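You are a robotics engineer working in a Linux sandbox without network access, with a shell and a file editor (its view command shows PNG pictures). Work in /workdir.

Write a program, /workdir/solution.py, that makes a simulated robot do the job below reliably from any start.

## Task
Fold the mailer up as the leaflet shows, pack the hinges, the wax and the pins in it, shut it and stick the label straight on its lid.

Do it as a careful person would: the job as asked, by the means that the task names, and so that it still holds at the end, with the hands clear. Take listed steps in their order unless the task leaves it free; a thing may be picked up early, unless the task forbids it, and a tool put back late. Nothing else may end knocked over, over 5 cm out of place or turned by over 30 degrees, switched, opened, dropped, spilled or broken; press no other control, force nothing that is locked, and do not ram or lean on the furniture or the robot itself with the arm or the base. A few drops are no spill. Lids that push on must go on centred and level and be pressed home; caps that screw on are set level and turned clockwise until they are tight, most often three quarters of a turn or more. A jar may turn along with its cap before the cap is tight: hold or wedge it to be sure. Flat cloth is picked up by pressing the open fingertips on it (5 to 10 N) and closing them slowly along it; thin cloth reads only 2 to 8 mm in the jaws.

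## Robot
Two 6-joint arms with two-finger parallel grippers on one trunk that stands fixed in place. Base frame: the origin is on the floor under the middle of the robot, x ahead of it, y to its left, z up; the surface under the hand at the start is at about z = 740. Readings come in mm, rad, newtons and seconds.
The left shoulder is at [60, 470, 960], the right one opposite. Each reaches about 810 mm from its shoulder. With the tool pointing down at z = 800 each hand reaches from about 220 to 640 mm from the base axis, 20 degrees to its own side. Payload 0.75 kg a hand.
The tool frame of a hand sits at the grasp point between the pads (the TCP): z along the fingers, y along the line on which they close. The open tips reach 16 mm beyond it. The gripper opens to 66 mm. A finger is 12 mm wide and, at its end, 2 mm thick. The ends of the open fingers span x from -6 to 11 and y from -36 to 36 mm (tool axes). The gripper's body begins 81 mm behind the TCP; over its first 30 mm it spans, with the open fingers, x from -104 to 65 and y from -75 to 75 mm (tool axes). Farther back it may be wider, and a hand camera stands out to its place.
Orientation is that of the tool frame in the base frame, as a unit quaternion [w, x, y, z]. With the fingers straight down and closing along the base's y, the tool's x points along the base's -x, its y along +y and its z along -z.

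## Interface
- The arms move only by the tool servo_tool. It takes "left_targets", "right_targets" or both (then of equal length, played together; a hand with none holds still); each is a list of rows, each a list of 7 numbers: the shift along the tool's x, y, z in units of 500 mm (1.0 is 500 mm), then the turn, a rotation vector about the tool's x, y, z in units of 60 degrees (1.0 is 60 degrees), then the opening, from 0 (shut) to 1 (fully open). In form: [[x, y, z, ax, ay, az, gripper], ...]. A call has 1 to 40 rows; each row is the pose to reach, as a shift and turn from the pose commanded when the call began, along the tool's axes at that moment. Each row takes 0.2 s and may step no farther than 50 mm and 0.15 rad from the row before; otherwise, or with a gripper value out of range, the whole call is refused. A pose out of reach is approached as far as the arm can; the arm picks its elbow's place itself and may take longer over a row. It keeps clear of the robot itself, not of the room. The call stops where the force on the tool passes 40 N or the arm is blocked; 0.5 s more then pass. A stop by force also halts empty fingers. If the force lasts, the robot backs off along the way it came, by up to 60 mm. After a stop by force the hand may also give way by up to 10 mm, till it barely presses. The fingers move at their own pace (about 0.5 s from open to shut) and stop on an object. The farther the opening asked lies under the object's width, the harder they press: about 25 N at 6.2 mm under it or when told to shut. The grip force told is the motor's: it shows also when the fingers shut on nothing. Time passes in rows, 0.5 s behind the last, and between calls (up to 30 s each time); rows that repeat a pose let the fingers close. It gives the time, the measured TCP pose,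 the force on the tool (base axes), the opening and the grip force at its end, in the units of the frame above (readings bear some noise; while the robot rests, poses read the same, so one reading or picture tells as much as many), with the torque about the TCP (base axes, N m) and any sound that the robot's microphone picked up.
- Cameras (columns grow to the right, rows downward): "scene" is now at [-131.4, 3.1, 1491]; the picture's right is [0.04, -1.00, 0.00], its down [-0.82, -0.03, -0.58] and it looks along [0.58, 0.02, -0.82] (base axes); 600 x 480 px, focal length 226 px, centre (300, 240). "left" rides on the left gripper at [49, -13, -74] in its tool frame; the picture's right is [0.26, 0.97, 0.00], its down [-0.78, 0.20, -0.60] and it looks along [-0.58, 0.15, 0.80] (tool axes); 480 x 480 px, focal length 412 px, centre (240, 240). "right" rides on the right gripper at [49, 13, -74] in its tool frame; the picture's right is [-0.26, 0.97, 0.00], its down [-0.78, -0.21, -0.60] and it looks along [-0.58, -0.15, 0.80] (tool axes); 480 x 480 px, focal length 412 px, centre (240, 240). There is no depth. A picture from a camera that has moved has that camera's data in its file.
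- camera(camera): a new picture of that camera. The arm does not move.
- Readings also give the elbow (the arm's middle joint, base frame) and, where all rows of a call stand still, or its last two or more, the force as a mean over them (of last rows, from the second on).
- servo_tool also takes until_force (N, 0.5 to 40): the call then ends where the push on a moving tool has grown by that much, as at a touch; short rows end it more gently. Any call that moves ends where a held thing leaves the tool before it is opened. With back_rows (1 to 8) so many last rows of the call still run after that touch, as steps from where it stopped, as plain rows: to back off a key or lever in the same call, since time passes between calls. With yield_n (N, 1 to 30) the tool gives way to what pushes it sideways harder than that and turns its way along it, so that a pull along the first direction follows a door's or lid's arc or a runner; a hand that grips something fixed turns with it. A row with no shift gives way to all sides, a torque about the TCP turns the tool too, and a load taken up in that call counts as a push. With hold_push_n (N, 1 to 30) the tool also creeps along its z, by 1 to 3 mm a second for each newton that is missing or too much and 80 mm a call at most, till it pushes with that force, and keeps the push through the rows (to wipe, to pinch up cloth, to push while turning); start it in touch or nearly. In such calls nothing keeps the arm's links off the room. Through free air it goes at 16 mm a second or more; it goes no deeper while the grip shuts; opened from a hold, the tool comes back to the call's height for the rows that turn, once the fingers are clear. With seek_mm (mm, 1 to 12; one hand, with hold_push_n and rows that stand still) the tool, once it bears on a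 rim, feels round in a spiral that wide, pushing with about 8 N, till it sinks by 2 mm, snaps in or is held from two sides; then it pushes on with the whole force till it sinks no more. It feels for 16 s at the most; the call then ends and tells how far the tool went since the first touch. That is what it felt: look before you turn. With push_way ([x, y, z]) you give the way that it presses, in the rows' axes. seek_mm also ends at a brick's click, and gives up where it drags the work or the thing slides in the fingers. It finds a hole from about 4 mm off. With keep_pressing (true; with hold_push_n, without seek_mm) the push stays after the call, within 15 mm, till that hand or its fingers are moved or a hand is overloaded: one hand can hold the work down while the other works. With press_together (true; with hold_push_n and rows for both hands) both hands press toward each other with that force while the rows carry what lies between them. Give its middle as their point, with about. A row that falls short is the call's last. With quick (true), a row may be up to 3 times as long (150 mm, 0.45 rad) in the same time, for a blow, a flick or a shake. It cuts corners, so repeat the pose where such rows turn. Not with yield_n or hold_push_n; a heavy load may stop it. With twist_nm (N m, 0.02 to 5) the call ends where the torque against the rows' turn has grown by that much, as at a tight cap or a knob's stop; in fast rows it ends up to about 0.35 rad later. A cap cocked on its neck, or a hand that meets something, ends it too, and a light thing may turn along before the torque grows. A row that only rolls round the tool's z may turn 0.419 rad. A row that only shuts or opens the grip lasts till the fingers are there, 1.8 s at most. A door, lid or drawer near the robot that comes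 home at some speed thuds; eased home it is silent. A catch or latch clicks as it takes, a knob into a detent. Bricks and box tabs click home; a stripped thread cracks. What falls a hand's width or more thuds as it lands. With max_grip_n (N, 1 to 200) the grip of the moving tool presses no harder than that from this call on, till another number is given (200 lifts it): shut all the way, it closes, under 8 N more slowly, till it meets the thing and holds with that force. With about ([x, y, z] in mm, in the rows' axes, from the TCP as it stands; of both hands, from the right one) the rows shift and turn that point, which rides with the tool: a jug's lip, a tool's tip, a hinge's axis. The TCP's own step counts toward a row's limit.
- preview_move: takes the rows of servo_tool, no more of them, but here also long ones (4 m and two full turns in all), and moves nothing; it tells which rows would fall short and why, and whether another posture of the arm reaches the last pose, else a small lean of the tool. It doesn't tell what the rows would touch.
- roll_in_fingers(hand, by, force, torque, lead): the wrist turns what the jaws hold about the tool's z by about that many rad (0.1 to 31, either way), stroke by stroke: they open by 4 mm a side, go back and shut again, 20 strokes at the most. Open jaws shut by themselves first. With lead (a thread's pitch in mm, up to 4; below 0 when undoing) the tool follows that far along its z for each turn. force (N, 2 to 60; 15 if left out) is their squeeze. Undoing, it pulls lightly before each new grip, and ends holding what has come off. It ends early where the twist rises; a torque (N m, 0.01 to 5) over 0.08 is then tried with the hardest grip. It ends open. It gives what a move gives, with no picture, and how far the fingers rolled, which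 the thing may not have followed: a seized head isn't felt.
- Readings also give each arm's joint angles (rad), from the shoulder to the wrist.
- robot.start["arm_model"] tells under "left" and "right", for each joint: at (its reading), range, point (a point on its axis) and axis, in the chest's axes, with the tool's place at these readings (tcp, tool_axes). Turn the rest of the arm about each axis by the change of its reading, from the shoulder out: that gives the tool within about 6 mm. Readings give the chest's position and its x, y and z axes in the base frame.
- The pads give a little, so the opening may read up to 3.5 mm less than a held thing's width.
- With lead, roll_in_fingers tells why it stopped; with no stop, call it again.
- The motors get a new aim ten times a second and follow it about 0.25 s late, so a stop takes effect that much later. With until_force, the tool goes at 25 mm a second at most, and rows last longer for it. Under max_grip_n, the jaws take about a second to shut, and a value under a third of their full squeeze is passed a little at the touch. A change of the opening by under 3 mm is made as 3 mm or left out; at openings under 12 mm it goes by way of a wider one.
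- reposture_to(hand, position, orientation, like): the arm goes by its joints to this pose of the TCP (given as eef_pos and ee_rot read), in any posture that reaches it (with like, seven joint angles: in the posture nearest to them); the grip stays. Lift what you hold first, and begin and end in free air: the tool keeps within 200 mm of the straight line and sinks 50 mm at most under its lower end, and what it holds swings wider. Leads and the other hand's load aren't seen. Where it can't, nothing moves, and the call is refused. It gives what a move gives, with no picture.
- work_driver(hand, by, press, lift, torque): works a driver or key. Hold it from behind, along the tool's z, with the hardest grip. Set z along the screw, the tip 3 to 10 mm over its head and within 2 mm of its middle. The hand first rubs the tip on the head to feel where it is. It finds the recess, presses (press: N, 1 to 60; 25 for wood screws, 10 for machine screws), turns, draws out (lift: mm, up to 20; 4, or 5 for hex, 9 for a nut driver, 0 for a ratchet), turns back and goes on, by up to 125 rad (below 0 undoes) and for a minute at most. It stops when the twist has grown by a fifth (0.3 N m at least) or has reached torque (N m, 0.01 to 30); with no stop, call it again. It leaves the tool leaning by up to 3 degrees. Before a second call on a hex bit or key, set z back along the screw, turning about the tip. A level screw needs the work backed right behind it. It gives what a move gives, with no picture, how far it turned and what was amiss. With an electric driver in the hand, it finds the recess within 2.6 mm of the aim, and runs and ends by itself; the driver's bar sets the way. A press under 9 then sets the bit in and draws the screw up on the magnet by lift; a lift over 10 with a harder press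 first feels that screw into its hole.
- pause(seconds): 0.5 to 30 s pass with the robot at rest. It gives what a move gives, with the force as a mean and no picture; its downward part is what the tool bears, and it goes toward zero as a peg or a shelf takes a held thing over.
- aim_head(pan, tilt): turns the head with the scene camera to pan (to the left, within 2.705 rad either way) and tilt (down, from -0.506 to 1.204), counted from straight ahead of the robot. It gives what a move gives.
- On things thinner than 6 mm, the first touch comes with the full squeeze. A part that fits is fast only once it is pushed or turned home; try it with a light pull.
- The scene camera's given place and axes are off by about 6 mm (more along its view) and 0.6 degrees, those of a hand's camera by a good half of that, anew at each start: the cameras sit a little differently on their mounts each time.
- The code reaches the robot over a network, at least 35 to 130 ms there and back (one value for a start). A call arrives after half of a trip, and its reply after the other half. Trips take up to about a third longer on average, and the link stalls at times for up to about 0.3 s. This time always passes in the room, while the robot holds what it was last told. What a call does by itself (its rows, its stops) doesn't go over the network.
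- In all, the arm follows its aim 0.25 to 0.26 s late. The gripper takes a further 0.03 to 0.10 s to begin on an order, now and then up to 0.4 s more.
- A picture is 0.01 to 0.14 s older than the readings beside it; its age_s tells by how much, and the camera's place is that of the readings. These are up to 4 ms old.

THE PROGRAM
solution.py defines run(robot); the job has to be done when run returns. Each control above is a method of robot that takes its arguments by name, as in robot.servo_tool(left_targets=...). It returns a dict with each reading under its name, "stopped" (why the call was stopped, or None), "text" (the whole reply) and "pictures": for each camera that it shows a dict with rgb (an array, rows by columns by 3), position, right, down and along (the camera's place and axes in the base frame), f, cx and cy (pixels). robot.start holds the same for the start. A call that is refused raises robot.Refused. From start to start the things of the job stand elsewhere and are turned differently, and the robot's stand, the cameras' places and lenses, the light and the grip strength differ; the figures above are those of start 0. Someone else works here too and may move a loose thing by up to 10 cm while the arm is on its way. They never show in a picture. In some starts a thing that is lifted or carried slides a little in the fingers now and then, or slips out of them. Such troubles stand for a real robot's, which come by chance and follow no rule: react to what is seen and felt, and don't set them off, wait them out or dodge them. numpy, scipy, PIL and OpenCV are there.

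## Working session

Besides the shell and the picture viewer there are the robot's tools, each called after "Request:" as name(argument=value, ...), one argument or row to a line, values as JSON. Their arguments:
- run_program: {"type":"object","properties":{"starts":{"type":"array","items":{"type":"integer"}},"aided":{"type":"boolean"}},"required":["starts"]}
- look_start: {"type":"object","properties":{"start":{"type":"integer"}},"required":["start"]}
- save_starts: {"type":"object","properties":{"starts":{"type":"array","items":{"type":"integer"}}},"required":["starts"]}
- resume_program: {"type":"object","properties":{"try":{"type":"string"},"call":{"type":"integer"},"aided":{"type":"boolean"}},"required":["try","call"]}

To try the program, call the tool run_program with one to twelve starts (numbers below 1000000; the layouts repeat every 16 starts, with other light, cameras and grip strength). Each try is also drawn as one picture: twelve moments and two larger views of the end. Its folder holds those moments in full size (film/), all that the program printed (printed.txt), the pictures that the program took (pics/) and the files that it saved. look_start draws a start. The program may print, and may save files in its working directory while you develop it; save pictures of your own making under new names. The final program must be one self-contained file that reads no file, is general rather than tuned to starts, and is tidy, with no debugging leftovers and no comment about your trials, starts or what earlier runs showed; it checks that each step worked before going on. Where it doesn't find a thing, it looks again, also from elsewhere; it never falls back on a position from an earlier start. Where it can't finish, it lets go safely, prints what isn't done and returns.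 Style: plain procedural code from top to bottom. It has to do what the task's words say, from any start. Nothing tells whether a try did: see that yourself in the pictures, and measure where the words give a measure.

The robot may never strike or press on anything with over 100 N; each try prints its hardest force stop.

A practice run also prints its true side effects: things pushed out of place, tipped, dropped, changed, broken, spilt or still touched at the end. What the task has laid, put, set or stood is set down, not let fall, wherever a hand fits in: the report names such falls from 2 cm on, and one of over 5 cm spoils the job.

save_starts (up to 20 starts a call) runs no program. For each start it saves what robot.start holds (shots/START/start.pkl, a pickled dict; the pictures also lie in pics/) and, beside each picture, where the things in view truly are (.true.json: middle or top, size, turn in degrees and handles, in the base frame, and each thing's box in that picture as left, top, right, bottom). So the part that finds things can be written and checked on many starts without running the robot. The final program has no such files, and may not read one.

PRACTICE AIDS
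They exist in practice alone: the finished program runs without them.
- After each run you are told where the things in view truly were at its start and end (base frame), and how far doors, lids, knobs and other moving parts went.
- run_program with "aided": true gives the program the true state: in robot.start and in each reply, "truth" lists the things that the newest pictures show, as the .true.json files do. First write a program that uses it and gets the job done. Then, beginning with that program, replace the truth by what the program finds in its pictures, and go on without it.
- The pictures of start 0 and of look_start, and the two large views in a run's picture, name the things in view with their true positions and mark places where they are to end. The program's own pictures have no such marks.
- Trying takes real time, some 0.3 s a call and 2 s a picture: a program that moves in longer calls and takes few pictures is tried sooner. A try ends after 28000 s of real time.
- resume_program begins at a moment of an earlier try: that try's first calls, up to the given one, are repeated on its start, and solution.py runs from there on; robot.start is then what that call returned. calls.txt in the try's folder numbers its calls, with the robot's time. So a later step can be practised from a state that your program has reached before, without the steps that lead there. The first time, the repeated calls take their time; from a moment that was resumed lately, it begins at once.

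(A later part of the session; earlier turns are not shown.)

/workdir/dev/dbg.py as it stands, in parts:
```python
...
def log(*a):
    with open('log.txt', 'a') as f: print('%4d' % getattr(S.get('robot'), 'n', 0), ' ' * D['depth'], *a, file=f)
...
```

```bash
cd /workdir; awk '$1>=1098 && $1<=1119' runs/126_start122/log.txt | cut -c1-220; echo; awk '$1>=1045 && $1<=1062' runs/126_start122/log.txt | cut -c1-220; cat dev/dbg.py | head -120
```

```text
1099    w t r [ 94  89 113] [ 7  3 -4] F [ 5 -8 -4] g37/0 l [-1 12  3] [ 0 -1 -1] F [-5  2 19] g66/0 | [ 1 -4] 0 lid-36 w+103
1101    w t r [ 91  88 114] [ 4  2 -3] F [ 4 -5 -4] g37/0 l [-1 12  3] [ 0 -1 -1] F [-4  2 17] g66/0 | [ 1 -4] 0 lid-34 tuck19 w+110
1103    w t r [ 77  85 119] [ 2 -1  2] F [ 5 -8 -2] g32/0 l [-1 12  3] [ 0 -1 -1] F [-4  2 18] g66/0 | [ 1 -4] 0 lid-36 tuck19 w+133
1105    w t r [ 68  87 118] [ 1 -1  2] F [ 3 -4 -3] g26/1 l [-1 12  3] [ 0 -1 -1] F [-4  2 18] g66/0 | [ 1 -4] 0 lid-39 tuck19 w+143
1107    w t r [ 63  89 116] [ 1 -1  2] F [ 4 -6  0] g16/1 l [-1 12  3] [ 0 -1 -1] F [-4  2 17] g66/0 | [ 1 -4] 0 lid-38 tuck19 w+158
1108   stroke 2N r e [ 1 -1  2] F [ 4 -6  0] g 16 1 (426 115 143) front:89 back:90 lid:-38 tuck:19 i-:90 w-?94 i+:89 w+:158
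1111   w m r [103  88 121] [ 0 -2  6] F [-1  4  4] g48/1 l [-1 12  3] [ 0 -1 -1] F [-4  2 17] g66/0 | [ 1 -4] 0 tuck19 w+84
1119  seen l [ 1.  -2.7  0. ] 2 (425 116 143) front:90 back:90 lid:-37 tuck:19 i-:90 w-:94 i+:89 w+:80 
1119  FOLD_WING ['wing+'] t=3879
1119   by right 0.73

1046    w t r [-76  86 118] [-1  1  0] F [-2 -3 -1] g32/0 l [-1 11  3] [ 1 -2 -1] F [-2  1 16] g66/0 | [ 2 -4] 1 lid-36 tuck19 w-132
1048    w t r [-66  86 117] [1 0 0] F [-2 -6  0] g25/1 l [-1 11  3] [ 1 -2 -1] F [-3  1 17] g66/0 | [ 2 -4] 1 lid-39 tuck19 w-142
1050    w t r [-60  88 115] [ 2  0 -1] F [-3 -8 -2] g16/0 l [-1 11  3] [ 1 -2 -1] F [-2  1 17] g66/0 | [ 2 -4] 1 lid-38 tuck19 w-160
1051   stroke 2N r e [ 2  0 -1] F [-3 -8 -2] g 16 0 (426 113 143) front:89 back:90 lid:-38 tuck:19 i-:90 w-:160 i+:89
1054   w m r [-104   89  113] [-1  1 -2] F [ 0 -6 -2] g48/0 l [-1 11  3] [ 1 -2 -1] F [-3  1 16] g66/0 | [ 2 -4] 1 lid-37 w-94
1062  seen l [-0.2 -2.8  0.1] 2 (425 114 143) front:89 back:90 lid:-37 tuck:19 i-:90 w-:94 i+:89 
1062  FOLD_WING ['wing+'] t=3694
1062   by right 0.77


import pickle, time, traceback
np.set_printoptions(precision=1, suppress=True, linewidth=250)
NAMES = {'front wall': 'front', 'back wall': 'back', 'lid': 'lid', 'tuck flap': 'tuck'}
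for a_, b_ in (('left ', '-'), ('right ', '+')):
    NAMES.update({a_ + k: v + b_ for k, v in {'front ear': 'front ear', 'back ear': 'back ear', 'outer wall': 'outer', 'wall top': 'top', 'inner wall': 'inner', 'lid wing': 'wing'}.items()})
D = dict(depth=0, t0=time.time(), peek=True, sync=True, nv=0)
def log(*a):
    with open('log.txt', 'a') as f: print('%4d' % getattr(S.get('robot'), 'n', 0), ' ' * D['depth'], *a, file=f)
def note(reply):
    S.setdefault('T', {}).update({t['name']: t for t in reply.get('truth', [])})
    if reply.get('truth'):
        S['fresh'] = {t['name'] for t in reply['truth']}; S.setdefault('age', {}).update({t['name']: getattr(S.get('robot'), 'n', 0) for t in reply['truth']})
def true_box():
    T = S.get('T', {}); box = dict(S['box'], **{k: T['mailer ' + n]['now'] for n, k in NAMES.items() if 'mailer ' + n in T})
    m, age = T.get('mailer'), S.get('age', {})
    if m and min(age.get('mailer %s wall top' % k, 0) for k in ('left', 'right')) > age.get('mailer', 0) and box['outer-'] > 80 and box['outer+'] > 80:
        a, b = (np.array(T['mailer %s wall top' % k]['centre'][:2]) for k in ('left', 'right'))
        m = dict(centre=(a + b) / 2, yaw=np.degrees(np.arctan2(*(b - a)[::-1])), tilt=0)
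    if m: box.update(x=m['centre'][0], y=m['centre'][1], yaw=np.radians(m['yaw']), tilt=m['tilt'])
    return box
def fresh(k, within=6):
    return any(v == k and S['robot'].n - S.get('age', {}).get('mailer ' + n, -99) <= within for n, v in NAMES.items())
def sync():
    if D['sync']: S['box'].update({k: v for k, v in true_box().items() if k in PANELS and fresh(k)})
def truth(cam='scene'):
    S['robot'].camera(camera=cam)
SHORT = lambda k: k.replace('front ', 'f').replace('back ', 'b').replace('outer', 'o').replace('inner', 'i').replace('top', 't').replace('wing', 'w').replace('ear', 'e')
def state(b=None):
    t = b is None; b = b or true_box()
    return '(%.0f %.0f %.0f%s) ' % (b['x'], b['y'], np.degrees(wrap(b['yaw'])), ' t%d' % b['tilt'] if b.get('tilt') else '') + ' '.join('%s%s%.0f' % (SHORT(k), ':' if not t or fresh(k) else '?', b[k]) for k in PANELS if abs(b[k]) > 3.5 and not (k[-1] in '+-' and k[:4] != 'wing' and b['outer' + k[-1]] > 85 and b['inner' + k[-1]] > 84 and k[:5] != 'inner'))
def brief(h, tag='', pt=TIP):
    p, R = aimed(h); M = rot_z(S['box']['yaw'])
    log(tag, h[0], 'e', np.round(M.T @ (where(h, pt) - p - R @ pt)).astype(int), 'F', np.round(M.T @ np.array(S['reply'][h + '_force'])).astype(int), 'g', round(S['reply'][h + '_gripper_width']), round(S['reply'][h + '_gripper_force']), state())
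class Counted:
    def __init__(self, robot, n): self.robot, self.n, self.start, self.Refused = robot, n, robot.start, robot.Refused
    def __getattr__(self, name):
        def call(**k):
            try: r = getattr(self.robot, name)(**k)
            except self.Refused as e: log('REFUSED', e); raise
            self.n += 1
            note(r)
            if name == 'camera': D['raw'] = r['pictures'][k['camera']]['rgb']
            snd = [x for x in r['text'].split('\n') if 'sound' in x or 'click' in x or 'heard' in x or 'short by' in x]
            for x in r['text'].split('\n'):
                key = __import__('re').sub(r'[-0-9.,\[\] ]', '', x)[:60]
                if key not in D.setdefault('keys', set()):
                    D['keys'].add(key)
                    if self.n > 8: log('TEXT', x[:250])
            if snd or r.get('stopped'): log('!', r.get('stopped'), str(snd)[:160])
            return r
        return call
def mark(name):
    pickle.dump((S['robot'].n, {k: v for k, v in S.items() if k not in ('robot', 'reply', 'heights', 'bulk', 'table', 'free')}, {k: S[k].astype(np.int16) for k in ('heights', 'bulk', 'table', 'free') if k in S}), __import__('gzip').open('mark_%d.pkl' % S['robot'].n, 'wb'))
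def restore(robot, run, n):
    import glob, gzip
    folder = glob.glob('/workdir/runs/%s*' % run)[0]
    k = max(k for k in (int(f.split('_')[-1][:-4]) for f in glob.glob(folder + '/mark_*.pkl')) if k <= n)
    _, s, m = pickle.load(gzip.open(folder + '/mark_%d.pkl' % k, 'rb'))
    S.update(s, robot=Counted(robot, n), reply=getattr(robot, 'start', None)); S.update({k: v.astype(np.float32 if k in ('heights', 'bulk') else np.uint8) for k, v in m.items()})
    S.setdefault('fast', []); S.setdefault('bumped', False); S.setdefault('label_grip', None); S.setdefault('bent', {h: np.zeros(6) for h in HANDS})
    if k < n:
        S['box'].update(pickle.load(open(folder + '/views_%04d.pkl' % n, 'rb'))['got'])
        for h in HANDS if S['reply'] else (): take_stock(h)
def shot(h, name, box=None):
    v = look(h); im = np.ascontiguousarray(np.asarray(v['raw'], np.uint8)[..., ::-1])
    for k, sh in SHAPES.items():
        R, p = placed(k, box); P = np.c_[sh, np.zeros(len(sh))] @ R.T + p
        for a, b in zip(P, np.roll(P, -1, 0)):
            L = np.linspace(a, b, 12); L = L[(L - v['eye']) @ v['axes'][:, 2] > 15]
            if len(L) > 1: cv2.polylines(im, [np.round(project(v, L).clip(-3000, 3000) * 16).astype(np.int32)], False, (0, 0, 255), 1, cv2.LINE_AA, 4)
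    for g in HANDS:
        for s in (-1, 1): cv2.circle(im, tuple(np.round(project(v, where(g, TIP + [0, s * S['reply'][g + '_gripper_width'] / 2, 0])).clip(-3000, 3000)).astype(int).tolist()), 3, (255, 255, 0), 1)
    cv2.putText(im, name, (5, 20), 0, 0.6, (255, 0, 0), 2); cv2.imwrite('shot_%04d.png' % S['robot'].n, im)
    return v
def lab():
    L = S['T'].get('label'); b = true_box()
    return L and ('label' + '?' * ('label' not in S['fresh']), rot_z(-b['yaw']) @ (np.array(L['centre']) - [b['x'], b['y'], TABLE]), round(wrap(L['yaw'] - np.degrees(b['yaw']), 360)), L['tilt'])
def hook(name, before=None, after=None, nest=True):
    f = globals()[name]
    def g(*a, **k):
        if before: before(*a, **k)
        D['depth'] += nest
        try: r = f(*a, **k)
        except (Failed, Bumped) as e: log('X', name, e); raise
        finally: D['depth'] -= nest
        if after: after(r, *a, **k)
        return r
    globals()[name] = g
def _step(name):
    def before(*a, **k): mark(name); log(name.upper(), *[x for x in a if isinstance(x, (str, list))], 't=%d' % (time.time() - D['t0']))
    hook(name, before)
for n_ in 'calibrate clear_table pinch_up fold_back fold_front fold_ear square_up roll_side pack fold_wing fold_tuck tuck_in press_lid stick_label tack_label press_label back_out'.split(): _step(n_)
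def _look(view, name): view['raw'] = D.get('raw')
hook('look', after=_look)
def _premeasure(views, guesses): D['prior'] = dict(S['box']); D['guesses'] = [dict(g) for g in guesses]
def _measured(ok, views, guesses):
    b, box = true_box(), S['box']; D['nv'] += 1
    keep = [dict({k: v[k] for k in ('name', 'f', 'centre', 'given', 'joints', 'eye', 'axes')}, jpg=cv2.imencode('.jpg', np.asarray(v['raw'], np.uint8), [cv2.IMWRITE_JPEG_QUALITY, 95])[1]) for v in views]
    pickle.dump(dict(views=keep, prior=D['prior'], guesses=D['guesses'], fast=S['fast'], true=b, fresh=[k for k in PANELS if fresh(k)], cal=S['cal'], mount=S['mount'], items=S['items'], got=dict(box)), open('views_%04d.pkl' % S['robot'].n, 'wb'))
    off = ' '.join('%s%+.0f' % (SHORT(k), box[k] - b[k]) for k in PANELS if fresh(k) and k not in locked(box) and abs(box[k] - b[k]) > 5)
    log('seen' if ok else 'UNSEEN', views[0]['name'][0], np.array([box['x'] - b['x'], box['y'] - b['y'], np.degrees(wrap(box['yaw'] - b['yaw']))]), len(views), state() if S.get('T') else state(box), off and '| ' + off)
hook('make_out', _premeasure, _measured)
hook('route', after=lambda r, *a: log('route', len(r), r[-1] * [1, 1, 57.3]))
def _plan(r, path, f):
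    if not r: return log('no hold')
    n = len(next(iter(r[2].values()))); log('slide', r[1], r[0], *[h[0] for h in r[2]], '%d/%d' % (n, len(path)), path[n - 1] * [1, 1, 57.3])
hook('plan_slide', after=_plan)
hook('drag', after=lambda r, ways: log('  end', *[x for h in ways for x in (np.round(where(h, ways[h][0][4]) - aimed(h)[0] - aimed(h)[1] @ ways[h][0][4]), np.round(S['push'][h]), np.round(S['reply'][h + '_force']))]))
hook('choose', after=lambda r, job: log('by', r[0], '%.2f' % job_strain(job, here())[0]))
hook('adjust', after=lambda r, learn: D.update(misfit=r) if learn else None)
hook('calibrate', after=lambda r, h: log('cal %.2f' % D['misfit'], [sum(f['name'] == h for f in p['fits']) for p in S['places']], np.degrees(S['cal'][h][:6]), S['cal'][h][6:9], S['cal'][h][12:15]), nest=False)
def _item(r, name):
    t = S['T'].get(name); log('item', name, r[0][:2], r[1][2], t and (r[0][:2] - t['centre'][:2], round(wrap(np.degrees(r[0][2]) - t['yaw'], 180)), t['foot_top_z'], t['tilt']), in_box_frame(item_corners(*r)).mean(0)[:2] if in_mailer(r) else '')
hook('find_item', after=_item)
hook('item_in', after=lambda r, view, name: r[1] > 2.5 and log('item?', name, round(r[1], 1)))
hook('shift_item', lambda name, item, grasp, stops, target: log('shift', name, '%.2f %.2f' % (ease(grasp), ease(target)), target[0], *[in_box_frame(s[0]).round() for s in stops]))
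hook('jaws', after=lambda r, h, w, *a: w == 0 and log('grip', h[0], r, S['reply'][h + '_gripper_force']))
def _stroke(r, h, points, *a):
```

```bash
cd /workdir/dev; cat p2_move.py p3_model.py
```

```text
def begin(robot):
    S.update(robot=robot, reply=robot.start, cal={'scene': np.zeros(6)}, places=[], clicks=0, unsure=set(), trained=[], pinched=[], items={},
             seen={panel: 0.0 for panel in PANELS}, outcomes=[], fast=[], label_grip=None, bumped=False,
             green={name: np.array([-0.18, -0.1]) for name in PRIOR}, warmth={name: [] for name in PRIOR},
             dice=np.random.default_rng(1), sent={}, aim={}, grip={}, push={}, way={}, trim={}, bent={}, mount={})
    for h in HANDS:
        p, R = read_pose(robot.start, h)
        pic = robot.start['pictures'][h]
        S['cal'][h] = np.zeros(18)
        S['grip'][h], S['way'][h], S['trim'][h] = 1.0, np.zeros(6), np.zeros(6)
        S['mount'][h] = (R.T @ (pic['position'] - p), R.T @ pic_axes(pic))
        take_stock(h)


def take_stock(h):
    """At the start and after a stop, a hand's command is known only roughly, from where the hand is."""
    S['aim'][h], S['push'][h], S['bent'][h] = joints(h), np.zeros(3), np.zeros(6)
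    S['sent'][h] = fk(h, S['aim'][h] - 0.75 * sag(S['aim'][h]))
    S['unsure'].add(h)


def set_anew(h, q):
    """In free air: gives the robot a command that is known exactly."""
    S['unsure'].remove(h)
    S['aim'][h], q = q, q - sag(q)
    p, R = S['sent'][h] = fk(h, q)
    call('reposture_to', hand=h, position=p.tolist(), orientation=np.roll(Rot.from_matrix(R).as_quat(), 1).tolist(), like=np.insert(q, 2, 0).tolist())


def call(tool, **arguments):
    """Uses one of the robot's controls, keeps its readings and counts the clicks that were heard. Tells whether it ran to its end."""
    reply = S['reply'] = getattr(S['robot'], tool)(**arguments)
    S['clicks'] += reply['text'].count('click')
    stop, short = reply['stopped'] or '', 'short by' in reply['text']
    for h in HANDS if stop or short else ():
        if h + '_targets' in arguments or h + ' hand' in stop:
            take_stock(h)
        elif stop:
            S['unsure'].add(h)
    return not (stop or short)


def pic_axes(pic):
    return Rot.from_matrix(np.array([pic['right'], pic['down'], pic['along']]).T).as_matrix()


def aimed(h):
    return true_fk(h, S['aim'][h])


def at(point, R, tool_point=TIP, grip=None, push=(0, 0, 0)):
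    """A way point: a point of the tool at a point of the room, pushing there with a force (N)."""
    return np.asarray(point, float) - R @ tool_point, R, grip, np.asarray(push, float), tool_point


def trace(h, points, step, after=None):
    """Rows of joint angles, opening and extra deflection along straight lines through the way points."""
    q, grip, push = after[:3] if after else (S['aim'][h], S['grip'][h], S['push'][h])
    p, R = true_fk(h, q)
    rows = []
    for p1, R1, grip1, push1, tool_point in points:
        spin = logm(R.T @ R1)
        a, b = p + R @ tool_point, p1 + R1 @ tool_point
        n = int(np.ceil(max(1, np.linalg.norm(b - a) / step, np.linalg.norm(spin) / min(0.11, step / 120), np.linalg.norm(push1 - push) / 4)))
        grip = grip if grip1 is None else grip1
        for t in np.arange(1, n + 1) / n:
            Rt, force = R @ expm(spin * t), push + (push1 - push) * t
            q = true_ik(h, a + (b - a) * t - Rt @ tool_point, Rt, q)
            rows.append((q, grip, force, jacobian(h, q, tool_point)[:3].T @ force / 1000 / STIFFNESS))
        p, R, push = p1, R1, push1
    return rows


def bearable(h, q, way, deflection):
    """The share of a push that can be given without a stop for force, since the joints' friction counts toward that."""
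    friction, push = 1000 * np.linalg.lstsq(jacobian(h, q).T, (STIFFNESS * [LAG * way, deflection]).T, rcond=None)[0][:3].T
    return next((share for share in (1, 0.9, 0.8, 0.7, 0.6) if np.linalg.norm(friction + share * push) < 33), 0.5)


def lead(h, rows):
    """Poses to command for the rows: each joint is led by the lag that its friction causes, and by what its weight and the push bend it."""
    (p0, R0), q0, bent, way, steps = S['sent'][h], S['aim'][h], S['bent'][h], S['way'][h], []
    for (q, grip, force, deflection), (next_q, *_) in zip(rows, rows[1:] + rows[-1:]):
        motion = 3 * (next_q - q0) if force.any() else q - q0
        way = np.clip(way + (motion + 0.3 * (deflection - bent)) / np.radians(0.06), -1, 1)
        p, R = fk(h, q + way * LAG - sag(q) + S['trim'][h] + deflection * bearable(h, q, way, deflection))
        spin = logm(R0.T @ R)
        n = int(max(np.linalg.norm(p - p0) / 48, np.linalg.norm(spin) / 0.145)) + 1
        steps += [(p0 + (p - p0) * t, R0 @ expm(spin * t), min(float(grip), 1)) for t in np.arange(1, n + 1) / n]
        p0, R0, q0, bent = p, R, q, deflection
    S['aim'][h], S['way'][h], S['grip'][h], S['push'][h], S['bent'][h] = q, way, grip, force, bent
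    return steps


def play(rows, **options):
    """Sends each hand its rows, spread over the same time. Tells whether all were played; a stop by force is a bump."""
    steps = {h: lead(h, rows[h]) for h in rows}
    count = max(map(len, steps.values()))
    for first in range(0, count, 40):
        targets = {}
        for h in steps:
            (p0, R0), part = S['sent'][h], [steps[h][k * len(steps[h]) // count] for k in range(first, min(first + 40, count))]
            targets[h + '_targets'] = [[*map(float, R0.T @ (p - p0) / 500), *map(float, logm(R0.T @ R) / np.radians(60)), grip] for p, R, grip in part]
            S['sent'][h] = part[-1][:2]
        if not call('servo_tool', **targets, **options):
            stop = S['reply']['stopped'] or ''
            if 'limit' in stop or 'blocked' in stop:
                raise Bumped(stop)
            return False
    return True


def together(points, step=9):
    return play({h: trace(h, points[h], step) for h in points})


def move(h, *points, step=25, **options):
    return play({h: trace(h, points, step)}, **options)


def settle(h, tolerance=0.8, tries=3):
    """In free air: steers the joints on to their aim."""
    goal = S['aim'][h]
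    for k in range(tries):
        q = joints(h)
        if np.linalg.norm(fk(h, goal)[0] - fk(h, q)[0]) < tolerance:
            break
        short = np.sign(goal - q) == np.sign(S['way'][h])
        S['trim'][h] = S['trim'][h] + np.clip(goal - q, -0.02, 0.02) * short
        S['aim'][h] = q
        play({h: [(goal, S['grip'][h], np.zeros(3), np.zeros(6))]})
    S['trim'][h] = np.zeros(6)


def jaws(h, width, force=200):
    """Only opens or shuts the grip, and gives the opening that it comes to."""
    S['grip'][h] = width / 66
    call('servo_tool', **{h + '_targets': [[0, 0, 0, 0, 0, 0, width / 66]]}, max_grip_n=force)
    return S['reply'][h + '_gripper_width']


def wait(seconds):
    call('pause', seconds=seconds)


def crossing(h, start, end, lift, like=None):
    """The poses from one pose to another as the joints turn evenly, each lifted as much as a rule asks; and the angles without the lift."""
    q0, q1 = (true_ik(h, p + UP * max(lift(p, R), 0), R, q) for (p, R, *_), q in ((start, like), (end, None)))
    n = int(np.ceil(max(1, np.abs(q1 - q0) @ [14, 12, 10, 8, 8, 7.5] * 0.75, np.abs(q1 - q0).max() * 9)))
    middles = np.linspace(q0, q1, n + 1)
    p, R = map(np.array, zip(*[true_fk(h, q) for q in middles]))
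    lifts = list(map(lift, p, R)) - 12.0 * np.maximum(np.abs(np.arange(n + 1)[:, None] - np.arange(n + 1)) - 1, 0)
    return p + np.maximum(lifts.max(1), 0)[:, None] * UP, R, middles


def travel(h, *points, lift=None, step=25, **options):
    """Rises till the hand is over all that is near, crosses by turning the joints, and comes down through the way points."""
    # An overload can change a hand's command without a stop being told.
    if np.linalg.norm(fk(h, joints(h))[0] - fk(h, S['aim'][h])[0]) > 6.5:
        take_stock(h)
    height = max(card_points()[:, 2].max() + 25, TABLE + 110)
    lift = lift or (lambda p, R: height - (p + np.vstack([BODY, TIP]) @ R.T)[:, 2].min())
    first, *poses = zip(*crossing(h, aimed(h), points[0], lift, S['aim'][h]))
    clear = at(*first[:2], np.zeros(3))
    if h in S['unsure']:
        move(h, clear)
        set_anew(h, true_ik(h, *first[:2], S['aim'][h]))
    grip = S['grip'][h] if points[0][2] is None else points[0][2]
    rows = trace(h, [clear], 30) + [(true_ik(h, *pose), grip, np.zeros(3), np.zeros(6)) for pose in poses]
    return play({h: rows + trace(h, points, step, rows[-1])}, **options)


def has_label(h):
    return h == 'right' and S['label_grip'] is not None


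def park(h):
    home = at([230, 480 * SIDE[h], 1060], DOWN, grip=float(not has_label(h)))
    if np.linalg.norm(aimed(h)[0] - home[0]) > 25:
        travel(h, home)


def back_out():
    """Both hands let go (but not of the label), draw back the way they point, and park."""
    S['bumped'] = True
    for h in sorted(HANDS, key=lambda hand: -where(hand)[2]):
        for _ in range(3):
            try:
                p, R = true_fk(h, joints(h))
                S['trim'][h] = np.zeros(6)
                if p[2] < TABLE + 220:
                    jaws(h, 0 if has_label(h) else min(S['reply'][h + '_gripper_width'] + 12, 66))
                    move(h, at(p - 3 * R[:, 2], R, np.zeros(3)), at(p - 60 * R[:, 2] + 20 * UP, R, np.zeros(3)), step=12)
                park(h)
                break
            except (Bumped, S['robot'].Refused):
                pass


def went_well(action, *arguments):
    """After a bump, both hands back out."""
    try:
        action(*arguments)
        return True
    except (Bumped, S['robot'].Refused):
        back_out()
        return False
# Panels of the blank: parent, a point of the crease (u, v), the way away from the crease, and the panel's length.
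PANELS = {'front': ('floor', (0, -54), (0, -1), 55), 'back': ('floor', (0, 54), (0, 1), 55),
          'lid': ('back', (0, 109), (0, 1), 104.5), 'tuck': ('lid', (0, 213.5), (0, 1), 48.5)}
for end, sign in (('-', -1), ('+', 1)):
    PANELS.update({'front ear' + end: ('front', (95 * sign, -75), (sign, 0), 48), 'back ear' + end: ('back', (95 * sign, 75), (sign, 0), 48),
                   'outer' + end: ('floor', (98 * sign, 0), (sign, 0), 55), 'top' + end: ('outer' + end, (153 * sign, 0), (sign, 0), 7),
                   'inner' + end: ('top' + end, (160 * sign, 0), (sign, 0), 52), 'wing' + end: ('lid', (87 * sign, 173), (sign, 0), 46)})


def placed(panel, box=None):
    """Turn and shift that take a panel's points from the flat layout (u, v, w over the card's middle) to the room."""
    box = S['box'] if box is None else box
    if panel == 'floor':
        return rot_z(box['yaw']), np.array([box['x'], box['y'], TABLE + 1.5])
    parent, point, way, _ = PANELS[panel]
    R, p = placed(parent, box)
    fold, point = expm(np.radians(box[panel]) * np.array([way[1], -way[0], 0])), np.array([*point, 0.0])
    return R @ fold, p + R @ (point - fold @ point)


def spot(panel, u, v, w=0.0, box=None):
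    R, p = placed(panel, box)
    return p + R @ [u, v, w]


def crease(panel, along=0.0, box=None):
    """A point of the crease, the way out over the unfolded panel, the parent's normal and the axis of folding."""
    parent, point, way, _ = PANELS[panel]
    R, p = placed(parent, box)
    out, axis = R @ [*way, 0.0], R @ [way[1], -way[0], 0.0]
    return p + R @ [*point, 0.0] + along * axis, out, R[:, 2], axis


def both_halves(half):
    return half + [(-u, v) for u, v in half[::-1] if u]


SHAPES = {'floor': both_halves([(98, -54), (98, 54)]), 'front': both_halves([(0, -97), (8, -100), (12, -109), (95, -109), (95, -54)]),
          'back': both_halves([(95, 54), (95, 109)]), 'lid': both_halves([(87, 109), (87, 213.5)]),
          'tuck': both_halves([(83, 213.5), (83, 240), (80, 251), (72, 259), (61, 262)])}
for end, sign in (('-', -1), ('+', 1)):
    EAR = [(95, 56), (143, 58), (143, 90), (120, 104), (95, 106)]
    for name, shape in (('back ear', EAR), ('front ear', [(u, -v) for u, v in EAR]), ('outer', [(98, -54), (153, -54), (153, 54), (98, 54)]),
                        ('top', [(153, -51), (160, -51), (160, 51), (153, 51)]),
                        ('inner', [(160, -51), (212, -48), (212, -39), (214, -38), (214, -18), (212, -17), (212, 17), (214, 18), (214, 38), (212, 39), (212, 48), (160, 51)]),
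                        ('wing', [(87, 110), (100, 114), (112, 124), (124, 140), (133, 156), (133, 191), (87, 206)])):
        SHAPES[name + end] = [(u * sign, v) for u, v in shape]


def rim_points(shape, step=4.0):
    """Points along the longer edges of a shape, and the edges' directions there."""
    points, ways = [], []
    for a, b in zip(np.array(shape, float), np.roll(shape, -1, 0)):
        length = np.linalg.norm(b - a)
        for t in np.linspace(2.5, length - 2.5, int(length / step)) if length > 8 else []:
            points.append([*(a + (b - a) * t / length), 0])
            ways.append([*((b - a) / length), 0])
    return np.array(points), np.array(ways)


RIMS = {panel: rim_points(shape) for panel, shape in SHAPES.items()}
RIM_OWNER = np.concatenate([[panel] * len(RIMS[panel][0]) for panel in RIMS])


def rims(box):
    """All rim points of the mailer in the room, with their edges' directions and their panels' normals."""
    poses = {panel: placed(panel, box) for panel in RIMS}
    return (np.vstack([RIMS[k][0] @ R.T + p for k, (R, p) in poses.items()]), np.vstack([RIMS[k][1] @ R.T for k, (R, p) in poses.items()]),
            np.vstack([np.tile(R[:, 2], (len(RIMS[k][0]), 1)) for k, (R, p) in poses.items()]))


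def card_points():
    """The mailer's rim points, as it should be now and as it was last seen."""
    return np.vstack([rims(box)[0] for box in (S['box'], dict(S['box'], **S['seen']))])


def at_origin(box):
    return dict(box, x=0.0, y=0.0, yaw=0.0)
```

```bash
cd /workdir; cat > dev/w1.py <<'E'
import glob,re
for r in sorted(glob.glob('runs/12[256]_*')+glob.glob('runs/119_*')):
    L=open(r+'/log.txt').read().split('\n'); inw=False
    for i,l in enumerate(L):
        if re.search(r'^ *\d+  [A-Z_]+ ',l): inw='FOLD_WING' in l; ns=0
        if inw and ' stroke ' in l:
            ns+=1
            if ns==2:
                prev=L[i-1]; nxt=[x for x in L[i+1:i+6] if ' w m ' in x]; seen=[x for x in L[i+1:i+12] if ' seen ' in x]
                h=l.split()[3]
                m=re.search(h+r' (\[[^]]*\]) (\[[^]]*\]) F (\[[^]]*\]) (g\S+)',prev)
                if not m or not nxt or not seen: continue
                n=re.search(h+r' (\[[^]]*\])',nxt[0])
                sg='-' if m.group(1).strip('[ ').startswith('-') else '+'
                f=lambda s:(re.findall('w'+re.escape(sg)+r'[:?]?(-?\d+)',s) or ['?'])[0]
                print(r[5:],l.split()[0],h,sg,m.group(1),m.group(4),f(l),'|',n.group(1),f(nxt[0]),'|',f(seen[0]),re.search(r'seen \w (\[[^]]*\])',seen[0]).group(1),re.search(r'\(\d+ -?\d+ (-?\d+)',seen[0]).group(1))
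E
python dev/w1.py | sort -t'|' -k3 | cut -c1-150
```

```text
119_start56 1107 r + [ 89  92 119] g16/0 80 | [101  92 113] 68 | 68 [ 5.1 -9.4 -1. ] 150
119_start56 1263 r - [-94  98 119] g16/0 76 | [-103   92  114] 70 | 70 [ 4.6 -9.7 -1. ] 149
119_start56 1331 r - [-93  98 120] g16/0 74 | [-102   92  113] 71 | 71 [ 3.3 -8.5 -0.6] 146
125_start91 1164 r + [ 62  98 115] g17/2 121 | [103  92 112] 72 | 72 [-0.3 -0.4  0.1] -127
126_start122 1279 r + [ 64  89 115] g15/1 159 | [102  87 122] 86 | 78 [ 1.5 -2.6  0.4] 144
126_start122 1163 r + [ 64  90 115] g15/1 160 | [103  87 121] 83 | 79 [ 0.9 -2.2  0.4] 143
122_start72 1183 r - [-58  86 118] g16/1 160 | [-103   85  120] 80 | 79 [ 4.8 -7.3 -0.6] 151
125_start104 1252 r - [-61  86 117] g17/0 158 | [-103   87  118] 79 | 79 [ 5.4 -6.2 -0.5] 152
126_start117 1224 r - [-61  87 116] g16/1 159 | [-105   87  120] 79 | 79 [-7.  -2.4 -0.4] 166
126_start122 1337 r + [ 64  90 114] g16/0 158 | [103  87 122] 84 | 80 [ 0.4 -2.4 -0.5] 145
126_start122 1395 r + [ 64  90 116] g16/0 157 | [103  87 121] 84 | 80 [ 0.5 -3.1 -0.3] 145
126_start122 1108 r + [ 63  89 116] g16/1 158 | [103  88 121] 84 | 80 [ 1.  -2.7  0. ] 143
126_start122 1216 r + [ 63  90 115] g16/0 159 | [103  87 121] 83 | 80 [ 1.4 -2.5 -0.5] 144
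125_start104 1309 r - [-61  85 117] g16/0 158 | [-103   86  122] 80 | 80 [ 5.5 -5.8 -0.7] 152
119_start56 1167 r + [ 60  90 114] g17/0 160 | [101  90 118] 80 | 81 [ 5.  -9.2 -0.2] 150
125_start88 1299 r + [ 64  87 115] g16/1 157 | [102  87 119] 81 | 81 [ 5.8 -8.9 -1.2] 154
125_start88 1187 r + [ 59  88 117] g16/1 160 | [102  89 119] 82 | 82 [ 4.3 -9.  -0.7] 152
125_start88 1355 r + [ 63  88 116] g16/0 158 | [101  89 118] 83 | 83 [ 4.6 -9.3 -1.4] 154
125_start88 1245 r + [ 59  88 116] g15/0 160 | [102  88 119] 83 | 83 [ 5.9 -9.  -1.3] 153
125_start88 1418 r - [-60  88 117] g17/0 158 | [-104   89  117] 85 | 85 [ 5.4 -9.3 -0.8] 153
119_start45 1156 r + [ 64  92 114] g14/4 154 | [104  91 114] 86 | 86 [0.9 1.2 0.6] -135
126_start125 1049 r + [ 63  90 116] g14/1 159 | [104  91 113] 87 | 87 [2.5 2.1 0.2] -126
122_start61 1018 r + [ 61  87 116] g15/1 155 | [102  89 116] 88 | 88 [ 1.3  3.2 -0. ] -134
119_start59 1024 l - [-63  92 114] g16/0 157 | [-103   90  113] 88 | 88 [-2.8 -1.1 -0. ] -60
119_start46 1322 r - [-61  88 115] g16/1 156 | [-103   91  114] 88 | 88 [-3.  -1.6  0.5] 177
125_start100 1104 r + [ 63  88 116] g16/0 156 | [102  87 116] 88 | 88 [-4.2 -0.8  0.3] -134
126_start118 1277 l - [-61  87 116] g14/0 160 | [-104   89  115] 88 | 88 [-5.4 -1.6 -0.3] -60
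122_start71 1030 r + [ 63  90 116] g16/0 156 | [104  89 115] 88 | 88 [0.7 2.4 0.2] -134
122_start71 1107 l - [-62  88 116] g16/1 156 | [-103   89  114] 88 | 88 [0.8 1.9 0.2] -61
125_start76 1051 l - [-62  88 115] g16/0 157 | [-104   89  116] 89 | 89 [-1.9 -1.7  0.1] -60
122_start65 1080 l + [ 60  89 116] g16/1 157 | [103  87 116] 89 | 89 [1.5 1.6 0.6] 83
119_start49 1026 r + [ 64  87 114] g16/1 152 | [103  91 113] 90 | 90 [-2.5  1.8  0.5] -134
126_start111 1022 r + [ 62  90 115] g16/0 155 | [103  90 114] 90 | 90 [-2.9 -0.8 -0.7] -126
126_start116 1262 r + [ 63  87 115] g16/1 156 | [102  88 115] 90 | 90 [-3.9 -2.2  0. ] -133
119_start57 1126 l - [-62  90 115] g17/0 156 | [-104   91  114] 90 | 90 [-5.5  0.6 -0. ] -59
119_start57 1213 l + [ 63  90 116] g17/0 154 | [103  91 115] 91 | 90 [-5.9  1.5 -0.5] -12
122_start74 1119 r + [ 58  89 115] g16/1 160 | [101  88 115] 92 | 91 [ 0.  -3.7  0.4] 150
126_start115 1063 l - [-61  88 117] g16/1 157 | [-105   88  115] 91 | 91 [ 2.5 -4.7 -1.1] -59
122_start72 1253 r + [ 58  89 115] g16/0 160 | [102  89 114] 91 | 91 [ 5.1 -7.7 -1.5] 152
126_start113 924 r - [-59  89 115] g16/1 160 | [-103   90  113] 91 | 91 [-0.1 -0.7 -0.2] 142
125_start80 1141 l - [-62  89 117] g16/0 156 | [-105   89  115] 91 | 91 [-0.2  1.9 -0.4] -60
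125_start76 974 l + [ 64  86 116] g16/1 154 | [105  86 116] 91 | 91 [-2.5  0.   0.3] 83
125_start80 1060 l + [ 64  85 116] g16/1 155 | [104  87 116] 91 | 91 [-2.6  3.7  0.4] 83
126_start125 1108 r + [ 62  91 115] g17/0 155 | [104  92 113] 91 | 91 [1.2 2.6 0.9] -125
122_start75 1051 r + [ 61  88 114] g16/1 156 | [103  89 114] 92 | 92 [ 0.7 -1.4 -0.1] -134
126_start115 987 r + [ 62  86 116] g15/0 156 | [103  88 116] 92 | 92 [ 1.1 -5.3 -0. ] -134
122_start61 1095 l - [-62  87 115] g16/1 156 | [-102   88  115] 92 | 92 [ 2.2  1.  -0.2] -52
122_start67 1108 l - [-62  91 115] g16/0 157 | [-103   91  113] 92 | 92 [ 2.5 -4.8 -0.6] -60
122_start65 1166 l - [-63  90 115] g16/2 156 | [-110   83  113] 92 | 92 [-0.6  0.3  0.5] -55
122_start74 1051 r - [-64  88 117] g16/1 156 | [-105   88  115] 92 | 92 [-0.7 -2.7  0.2] 150
119_start59 1098 r + [ 64  91 114] g14/0 157 | [104  91 113] 92 | 92 [-1.  -0.1  0.8] -127
125_start91 1076 l - [-61  91 114] g16/0 158 | [-103   91  113] 92 | 92 [-1.9 -2.8 -0.2] -60
126_start118 1196 r + [ 64  86 117] g14/1 158 | [102  87 115] 92 | 92 [-3.1 -0.9  0.4] -134
119_start47 1088 r + [ 64  91 114] g17/1 154 | [104  90 114] 92 | 92 [-3.4 -0.3 -0.2] -126
119_start54 1103 r + [ 64  91 114] g15/1 158 | [103  90 114] 92 | 92 [-3.5 -0.3  0.9] -127
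126_start121 1109 l - [-63  88 115] g16/0 156 | [-102   88  115] 92 | 92 [-5.   0.1  0.1] -53
122_start66 998 l + [ 63  87 115] g16/1 157 | [104  87 115] 92 | 92 [-5.1  2.3  0.5] 90
122_start66 1078 r - [-60  88 116] g14/0 162 | [-103   88  114] 92 | 92 [-7.  -1.6  0.3] 127
126_start117 1143 r + [ 63  86 117] g16/1 156 | [104  87 115] 92 | 92 [-7.  -2.   0.3] -142
122_start69 1004 r + [ 63  88 115] g15/0 156 | [103  89 114] 92 | 92 [-7.6 -4.5 -0.7] -134
122_start69 1078 r - [-61  88 116] g14/2 160 | [-103   89  115] 92 | 92 [-9.  -3.7  0.3] 172
126_start125 1187 l - [-63  91 115] g15/1 157 | [-103   89  114] 92 | 92 [1.2 1.5 0.1] -60
126_start123 1100 r + [ 62  89 115] g14/0 158 | [103  90 114] 93 | 93 [ 1.3 -3.4  0. ] -134
122_start75 1126 l - [-63  89 117] g16/1 157 | [-104   88  115] 93 | 93 [ 1.7 -2.2 -0.2] -60
122_start67 1032 r + [ 62  90 113] g16/1 157 | [103  92 113] 93 | 93 [ 2.3 -2.4 -1.1] -126
125_start87 1050 r + [ 63  86 116] g14/1 158 | [103  88 115] 93 | 93 [ 2.6  2.3 -0. ] -133
126_start113 858 r + [ 62  87 117] g16/1 158 | [101  88 116] 94 | 93 [-0.3 -0.3  0. ] 142
125_start95 1112 l - [-61  90 115] g17/1 158 | [-104   92  114] 93 | 93 [-0.6 -2.7 -1. ] -59
125_start91 1240 r + [ 63  87 116] g15/2 158 | [104  88 116] 93 | 93 [-0.8 -0.8 -0.3] -134
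125_start95 1032 r + [ 62  91 115] g17/0 158 | [103  90 114] 93 | 93 [-0.8 -2.2 -0.5] -126
126_start111 1099 l - [-61  89 115] g16/1 158 | [-103   90  113] 93 | 93 [-1.9 -2.1 -0.7] -59
119_start47 1167 l - [-63  91 114] g14/0 159 | [-104   90  115] 93 | 93 [-2.2 -0.5 -0.1] -60
125_start100 1182 l - [-62  87 117] g16/1 158 | [-104   89  117] 93 | 93 [-2.5 -0.4  0.1] -60
119_start44 1072 r + [ 63  90 114] g15/1 158 | [103  92 113] 93 | 93 [-2.9 -0.6  0.6] -127
119_start49 1106 l - [-63  88 114] g14/1 159 | [-104   91  114] 93 | 93 [-3.  -0.   0.6] -54
119_start44 1150 l - [-63  91 114] g15/1 159 | [-103   92  113] 93 | 93 [-3.9 -0.4 -0.3] -60
119_start54 1180 l - [-63  91 114] g15/1 158 | [-104   92  113] 93 | 93 [-4.1 -0.6 -0.3] -60
122_start73 1180 l - [-61  90 114] g17/1 161 | [-103   90  113] 93 | 93 [-5.5  1.4 -0.2] -60
125_start87 1124 l - [-62  88 116] g16/0 158 | [-103   88  115] 93 | 93 [0.9 2.5 0.3] -60
119_start48 1058 r + [ 63  91 114] g15/0 159 | [104  92 113] 93 | 93 [1.5 2.  0.4] -127
119_start48 1132 l - [-63  89 115] g14/1 159 | [-102   91  115] 93 | 93 [1.6 3.5 0.8] -61
119_start45 1071 l - [-62  90 113] g14/2 160 | [-102   91  113] 94 | 94 [-0.1  1.4  0.2] -53
126_start122 1051 r - [-60  88 115] g16/0 160 | [-104   89  113] 94 | 94 [-0.2 -2.8  0.1] 143
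126_start124 1155 l - [-62  86 116] g15/1 159 | [-104   87  113] 94 | 94 [-0.9  0.9  0. ] -60
126_start123 1177 l - [-62  90 116] g17/1 156 | [-103   90  114] 94 | 94 [-1.4 -2.4 -0.6] -60
126_start116 1341 l - [-62  87 116] g14/1 156 | [-104   90  115] 94 | 94 [-3.5 -2.2 -0.8] -59
125_start78 989 r + [ 62  86 116] g16/1 159 | [101  87 115] 94 | 94 [-4.3 -3.5 -0.6] 143
126_start114 1001 l + [ 62  85 116] g18/0 160 | [103  86 116] 94 | 94 [-4.5  0.6  0.7] 89
122_start73 1290 r + [ 64  90 115] g14/1 159 | [102  91 114] 94 | 94 [-6.1  0.4 -0.2] 135
126_start121 1209 r + [ 62  88 116] g16/1 160 | [104  88 115] 94 | 94 [-6.8  1.   0.2] 136
119_start58 1207 r - [-60  91 114] g15/0 160 | [-103   90  114] 95 | 95 [ 0.2 -3.1 -0.3] 143
125_start104 1366 r - [-61  87 116] g17/0 156 | [-104   87  116] 95 | 95 [ 5.2 -6.4 -0.2] 151
125_start104 1189 r + [ 60  87 116] g16/0 159 | [102  88 114] 95 | 95 [ 5.7 -6.8 -0.4] 152
126_start124 1061 r + [ 61  87 116] g15/1 160 | [102  88 116] 95 | 95 [-2.6 -0.1 -0.4] 135
119_start46 1235 r + [ 60  89 115] g18/1 161 | [102  91 114] 95 | 95 [-3.8 -3.  -0.2] 135
125_start78 1059 r - [-59  90 116] g14/1 162 | [-105   88  116] 95 | 95 [-5.  -3.1 -0.7] 143
126_start117 1278 r - [-63  89 115] g16/0 156 | [-104   88  116] 95 | 95 [-6.5 -2.7  0. ] 165
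119_start58 1142 r + [ 61  90 114] g15/0 162 | [101  91 113] 96 | 96 [ 0.4 -3.6  0.2] 143
126_start114 1087 r - [-58  88 117] g15/1 162 | [-104   89  113] 96 | 96 [-7.5  0.2 -0.3] 127
```

View /workdir/runs/126_start122/film.png

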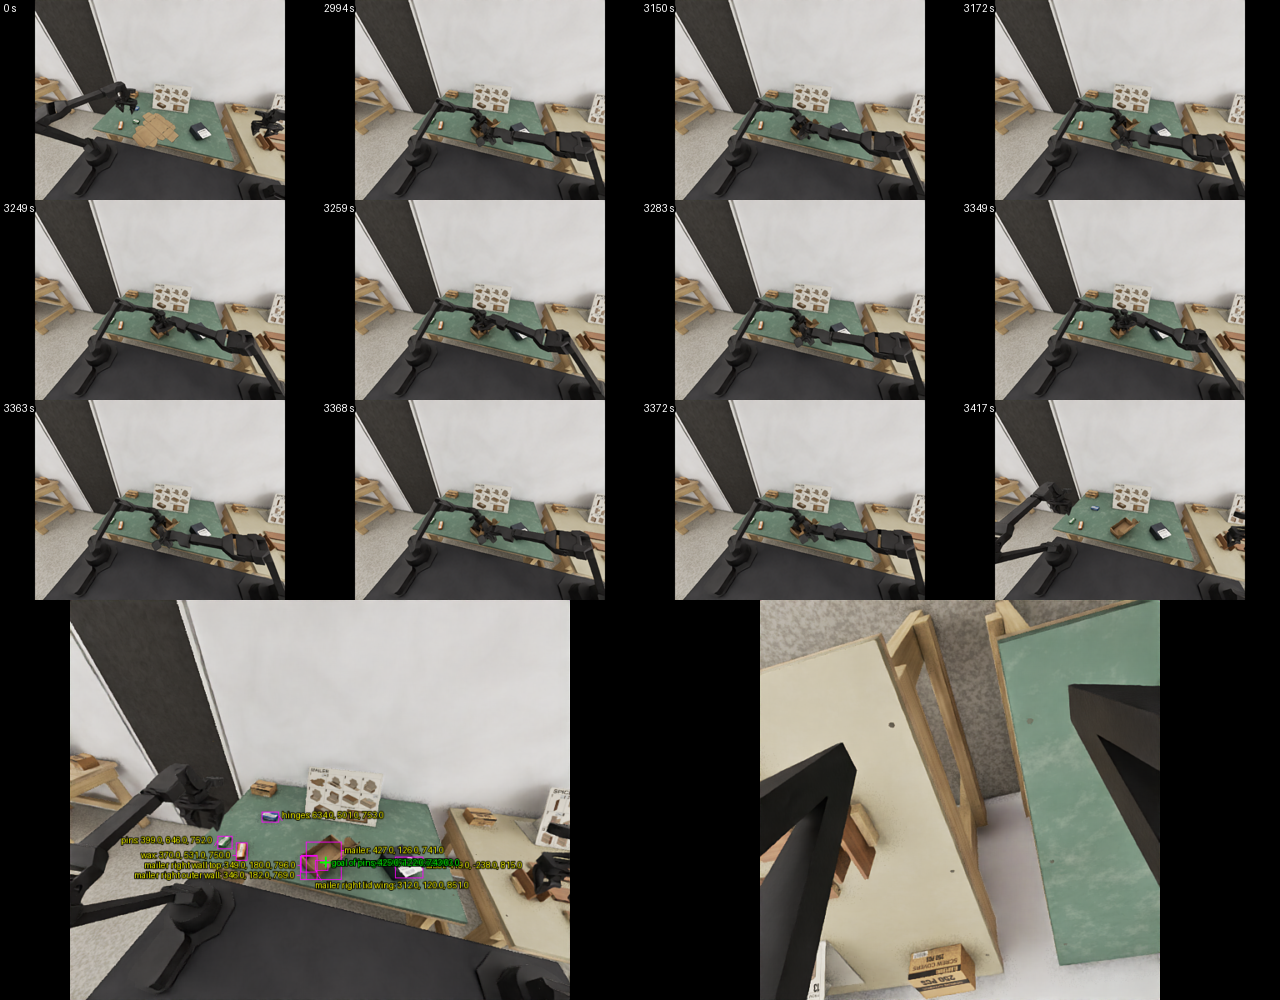

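```bash
cd /workdir; sed -n 1095,1122p runs/126_start122/calls.txt | cut -c1-200; ls runs/126_start122/pics | grep -E "^1(10|11)" | grep png; cat dev/t1.py; sed -n 120,200p dev/dbg.py
```

```text
1095 2900.8 s servo_tool
1096 2902.1 s servo_tool
1097 2902.2 s camera
1098 2903.3 s servo_tool
1099 2903.4 s camera
1100 2904.2 s servo_tool
1101 2904.6 s camera
1102 2905.6 s servo_tool
1103 2905.7 s camera
1104 2907.1 s servo_tool
1105 2907.2 s camera
1106 2908.1 s servo_tool
1107 2908.2 s camera
1108 2908.3 s camera
1109 2914.0 s pause
1110 2916.4 s servo_tool
1111 2916.5 s camera
1112 2918.4 s servo_tool
1113 2927.1 s servo_tool
1114 2928.7 s servo_tool
1115 2930.9 s servo_tool
1116 2938.6 s servo_tool
1117 2938.7 s camera
1118 2943.2 s servo_tool
1119 2943.4 s camera
1120 2950.7 s servo_tool
1121 2951.7 s servo_tool
1122 2953.5 s servo_tool
1100_scene.png
1102_scene.png
1104_scene.png
1106_scene.png
1107_scene.png
1110_scene.png
1116_left.png
1118_left.png
D['spare'] = 2
_pack = pack
def pack(name):
    try: _pack(name)
    except Failed: pass
def _col(r, h):
    if D.get('dab') and S.get('T'):
        truth(); b = true_box(); log('dab', np.round([b['x'], b['y'], np.degrees(b['yaw'])], 1), lab())
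hook('settle', after=lambda r, h, *a: _col(r, h), nest=False)
hook('press_label', lambda: D.update(dab=True), lambda r: D.update(dab=False), nest=False)
def _tk(r, *a, **k):
    if D.get('tack') and S.get('T'):
        truth(); log('tack', a[0][0], np.round(placed('floor')[0].T @ (where(a[0]) - placed('floor')[1])), lab())
hook('move', after=_tk, nest=False)
hook('tack_label', lambda g: D.update(tack=True), lambda r, g: D.update(tack=False), nest=False)
def _stroke(r, h, points, *a):
    if D['peek'] and S.get('T'): truth()
    brief(h, 'stroke %.0fN' % np.linalg.norm(S['push'][h]), points[-1][4])
hook('stroke', after=_stroke)
def _label(r):
    L = S['T'].get('label'); log('label', S['label'] * [1, 1, 57.3], L and (S['label'][:2] - L['centre'][:2], round(wrap(np.degrees(S['label'][2]) - L['yaw'], 360), 1)), len(S['label_grips']))
hook('find_label', after=_label)
hook('peel_label', lambda grip: log('peel', grip, S['label_grips'][grip]))
hook('label_error', after=lambda r, c: log('label off', rot_z(-S['box']['yaw']) @ r[0], round(r[1], 1), lab()))
hook('snap', after=lambda r, *a: r[1] < 0.6 and log('snap share', r[1]))
hook('lid_still_up', after=lambda r, a, b: (log('lid up share %.2f' % r), cv2.imwrite('lidup_%04d.png' % S['robot'].n, np.hstack([np.exp(a['shade']), np.exp(b['shade'])]).clip(0, 255).astype(np.uint8))))
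def _snap(r, view, image, corners, spread, reaches):
    if view['name'] == 'left':
        pickle.dump(dict(view=dict({k: view[k] for k in ('name', 'f', 'centre', 'given', 'joints', 'eye', 'axes')}, jpg=cv2.imencode('.jpg', np.asarray(view['raw'], np.uint8), [cv2.IMWRITE_JPEG_QUALITY, 92])[1]),
                         corners=corners, spread=spread, got=r, box=dict(S['box']), true=true_box(), label=S.get('T', {}).get('label'), tip=where('right')), open('snap_%04d.pkl' % S['robot'].n, 'wb'))
hook('snap', after=_snap)
hook('press_on', after=lambda r, h, point, force=12: -S['push'][h][2] < force - 0.1 and log('eased', force, S['push'][h][2].round(1), S['reply'][h + '_force'][2]), nest=False)
hook('take_stock', lambda h: 'aim' in S and h in S['aim'] and log('stock', h, __import__('sys')._getframe(2).f_code.co_name, np.round(fk(h, joints(h))[0] - fk(h, S['aim'][h])[0])), nest=False)
_run, _begin = run, begin
def begin(robot):
    _begin(robot); note(robot.start)
def run(robot):
    try: _run(Counted(robot, 0))
    except Exception: log('CRASH', traceback.format_exc()[-900:]); print('crash')
    log('END t=%d' % (time.time() - D['t0']), state() if S.get('T') else '', lab() if S.get('T') else '')
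def go_on(robot, options):
    """options: (try, call, keyword of the line of run to begin with)"""
    import glob
    for name, n, word in options:
        line = open(glob.glob('/workdir/runs/%s*' % name)[0] + '/calls.txt').read().split('\n')[n - 1].split()
        if abs(float(line[1]) - robot.start['t']) < 0.3: break
    else: raise Exception('no such moment %s' % robot.start['t'])
    robot.start['pictures'] = dict(pickle.load(open('/workdir/shots/0/start.pkl', 'rb'))['pictures'], **robot.start.get('pictures', {}))
    restore(robot, name, n); note(robot.start); log('RESUME', name, n)
    src = open('/workdir/dev/p99_run.py').read(); body = src[src.index('    try:'):].split('\n')
    k = next(i for i, l in enumerate(body) if word in l)
    try: exec('if 1:\n' + '\n'.join(body[:1] + body[k:]), dict(globals(), robot=robot))
    except Exception: log(traceback.format_exc()); raise
    log('END t=%d' % (time.time() - D['t0']), state() if S.get('T') else '', lab() if S.get('T') else '')
_work = work
def work(what, left, action, tries=4, needed=True):
    return _work(what, left, action, min(tries, len(left()) + D.get('spare', 9)), needed)
WATCH = {'roll_side': 'helper', 'fold_wing': 'scene', 'fold_tuck': 'scene', 'tuck_in': 'scene', 'press_lid': 'scene'}
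def _watching(name):
    f = globals()[name]
    def g(*a):
        D['watch'] = name; D['hand'] = None
        try: return f(*a)
        finally: D['watch'] = None
    globals()[name] = g
for n_ in WATCH: _watching(n_)
def _quiet(name):
    f = globals()[name]
    def g(*a, **k):
        w, D['watch'] = D.get('watch'), None
        try: return f(*a, **k)
        finally: D['watch'] = w
    globals()[name] = g
for n_ in 'bring locate lift_flaps take_up lift_off travel press_on draw_back back_out settle'.split(): _quiet(n_)
hook('choose', after=lambda r, job: D.update(hand=r[0]), nest=False)
def _watch(tag):
    if not (D.get('watch') and D.get('hand') and S.get('T')): return
    h = D['hand']; before = true_box()
    truth(other(h) if WATCH[D['watch']] == 'helper' else 'scene')
    b = true_box(); M, o = placed('floor'); out = []
    for g in (h, other(h)):
        if where(g)[2] < TABLE + 260: out += [g[0], np.round(M.T @ (where(g) - o)).astype(int), np.round(M.T @ (where(g) - aimed(g)[0] - aimed(g)[1] @ TIP)).astype(int), 'F', np.round(M.T @ np.array(S['reply'][g + '_force'])).astype(int), 'g%.0f/%.0f' % (S['reply'][g + '_gripper_width'], S['reply'][g + '_gripper_force'])]
    keys = [k for k in PANELS if (k[:3] in ('out', 'top', 'inn') and 3 < b['outer' + k[-1]]) == (D['watch'] == 'roll_side') and (k[:3] in ('out', 'top', 'inn')) == (D['watch'] == 'roll_side') and 'ear' not in k and k not in ('front', 'back') and fresh(k, 0)]
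    log('w', tag, *out, '|', np.round(M.T @ [b['x'] - S['box']['x'], b['y'] - S['box']['y'], 0])[:2].astype(int), round(np.degrees(wrap(b['yaw'] - S['box']['yaw']))), *['%s%.0f' % (SHORT(k), b[k]) for k in keys])
hook('together', after=lambda r, *a: D.get('watch') != 'roll_side' and _watch('t'), nest=False)
hook('move', after=lambda r, *a, **k: _watch('m'), nest=False)
hook('jaws', after=lambda r, *a: _watch('j'), nest=False)
def note_pinch(level, card, table, w): log('pinch level %.1f card %.1f table %.1f w %.1f g %.1f' % (level, card - TABLE, table - TABLE, w, S['reply'][D.get('by') + '_gripper_force']), np.round(S['reply'][D.get('by') + '_force']))
hook('choose', after=lambda r, job: D.update(by=r[0]), nest=False)
def _pj(r, h, w, *a):
    if D.get('in_pinch') and a == (10,): log('pinch w %.1f g %.1f' % (r, S['reply'][h + '_gripper_force']), np.round(S['reply'][h + '_force']), 'z %.1f' % (where(h)[2] - TABLE))
hook('jaws', after=_pj, nest=False)
hook('pinch_up', lambda *a: D.update(in_pinch=True), lambda *a: D.update(in_pinch=False), nest=False)
```

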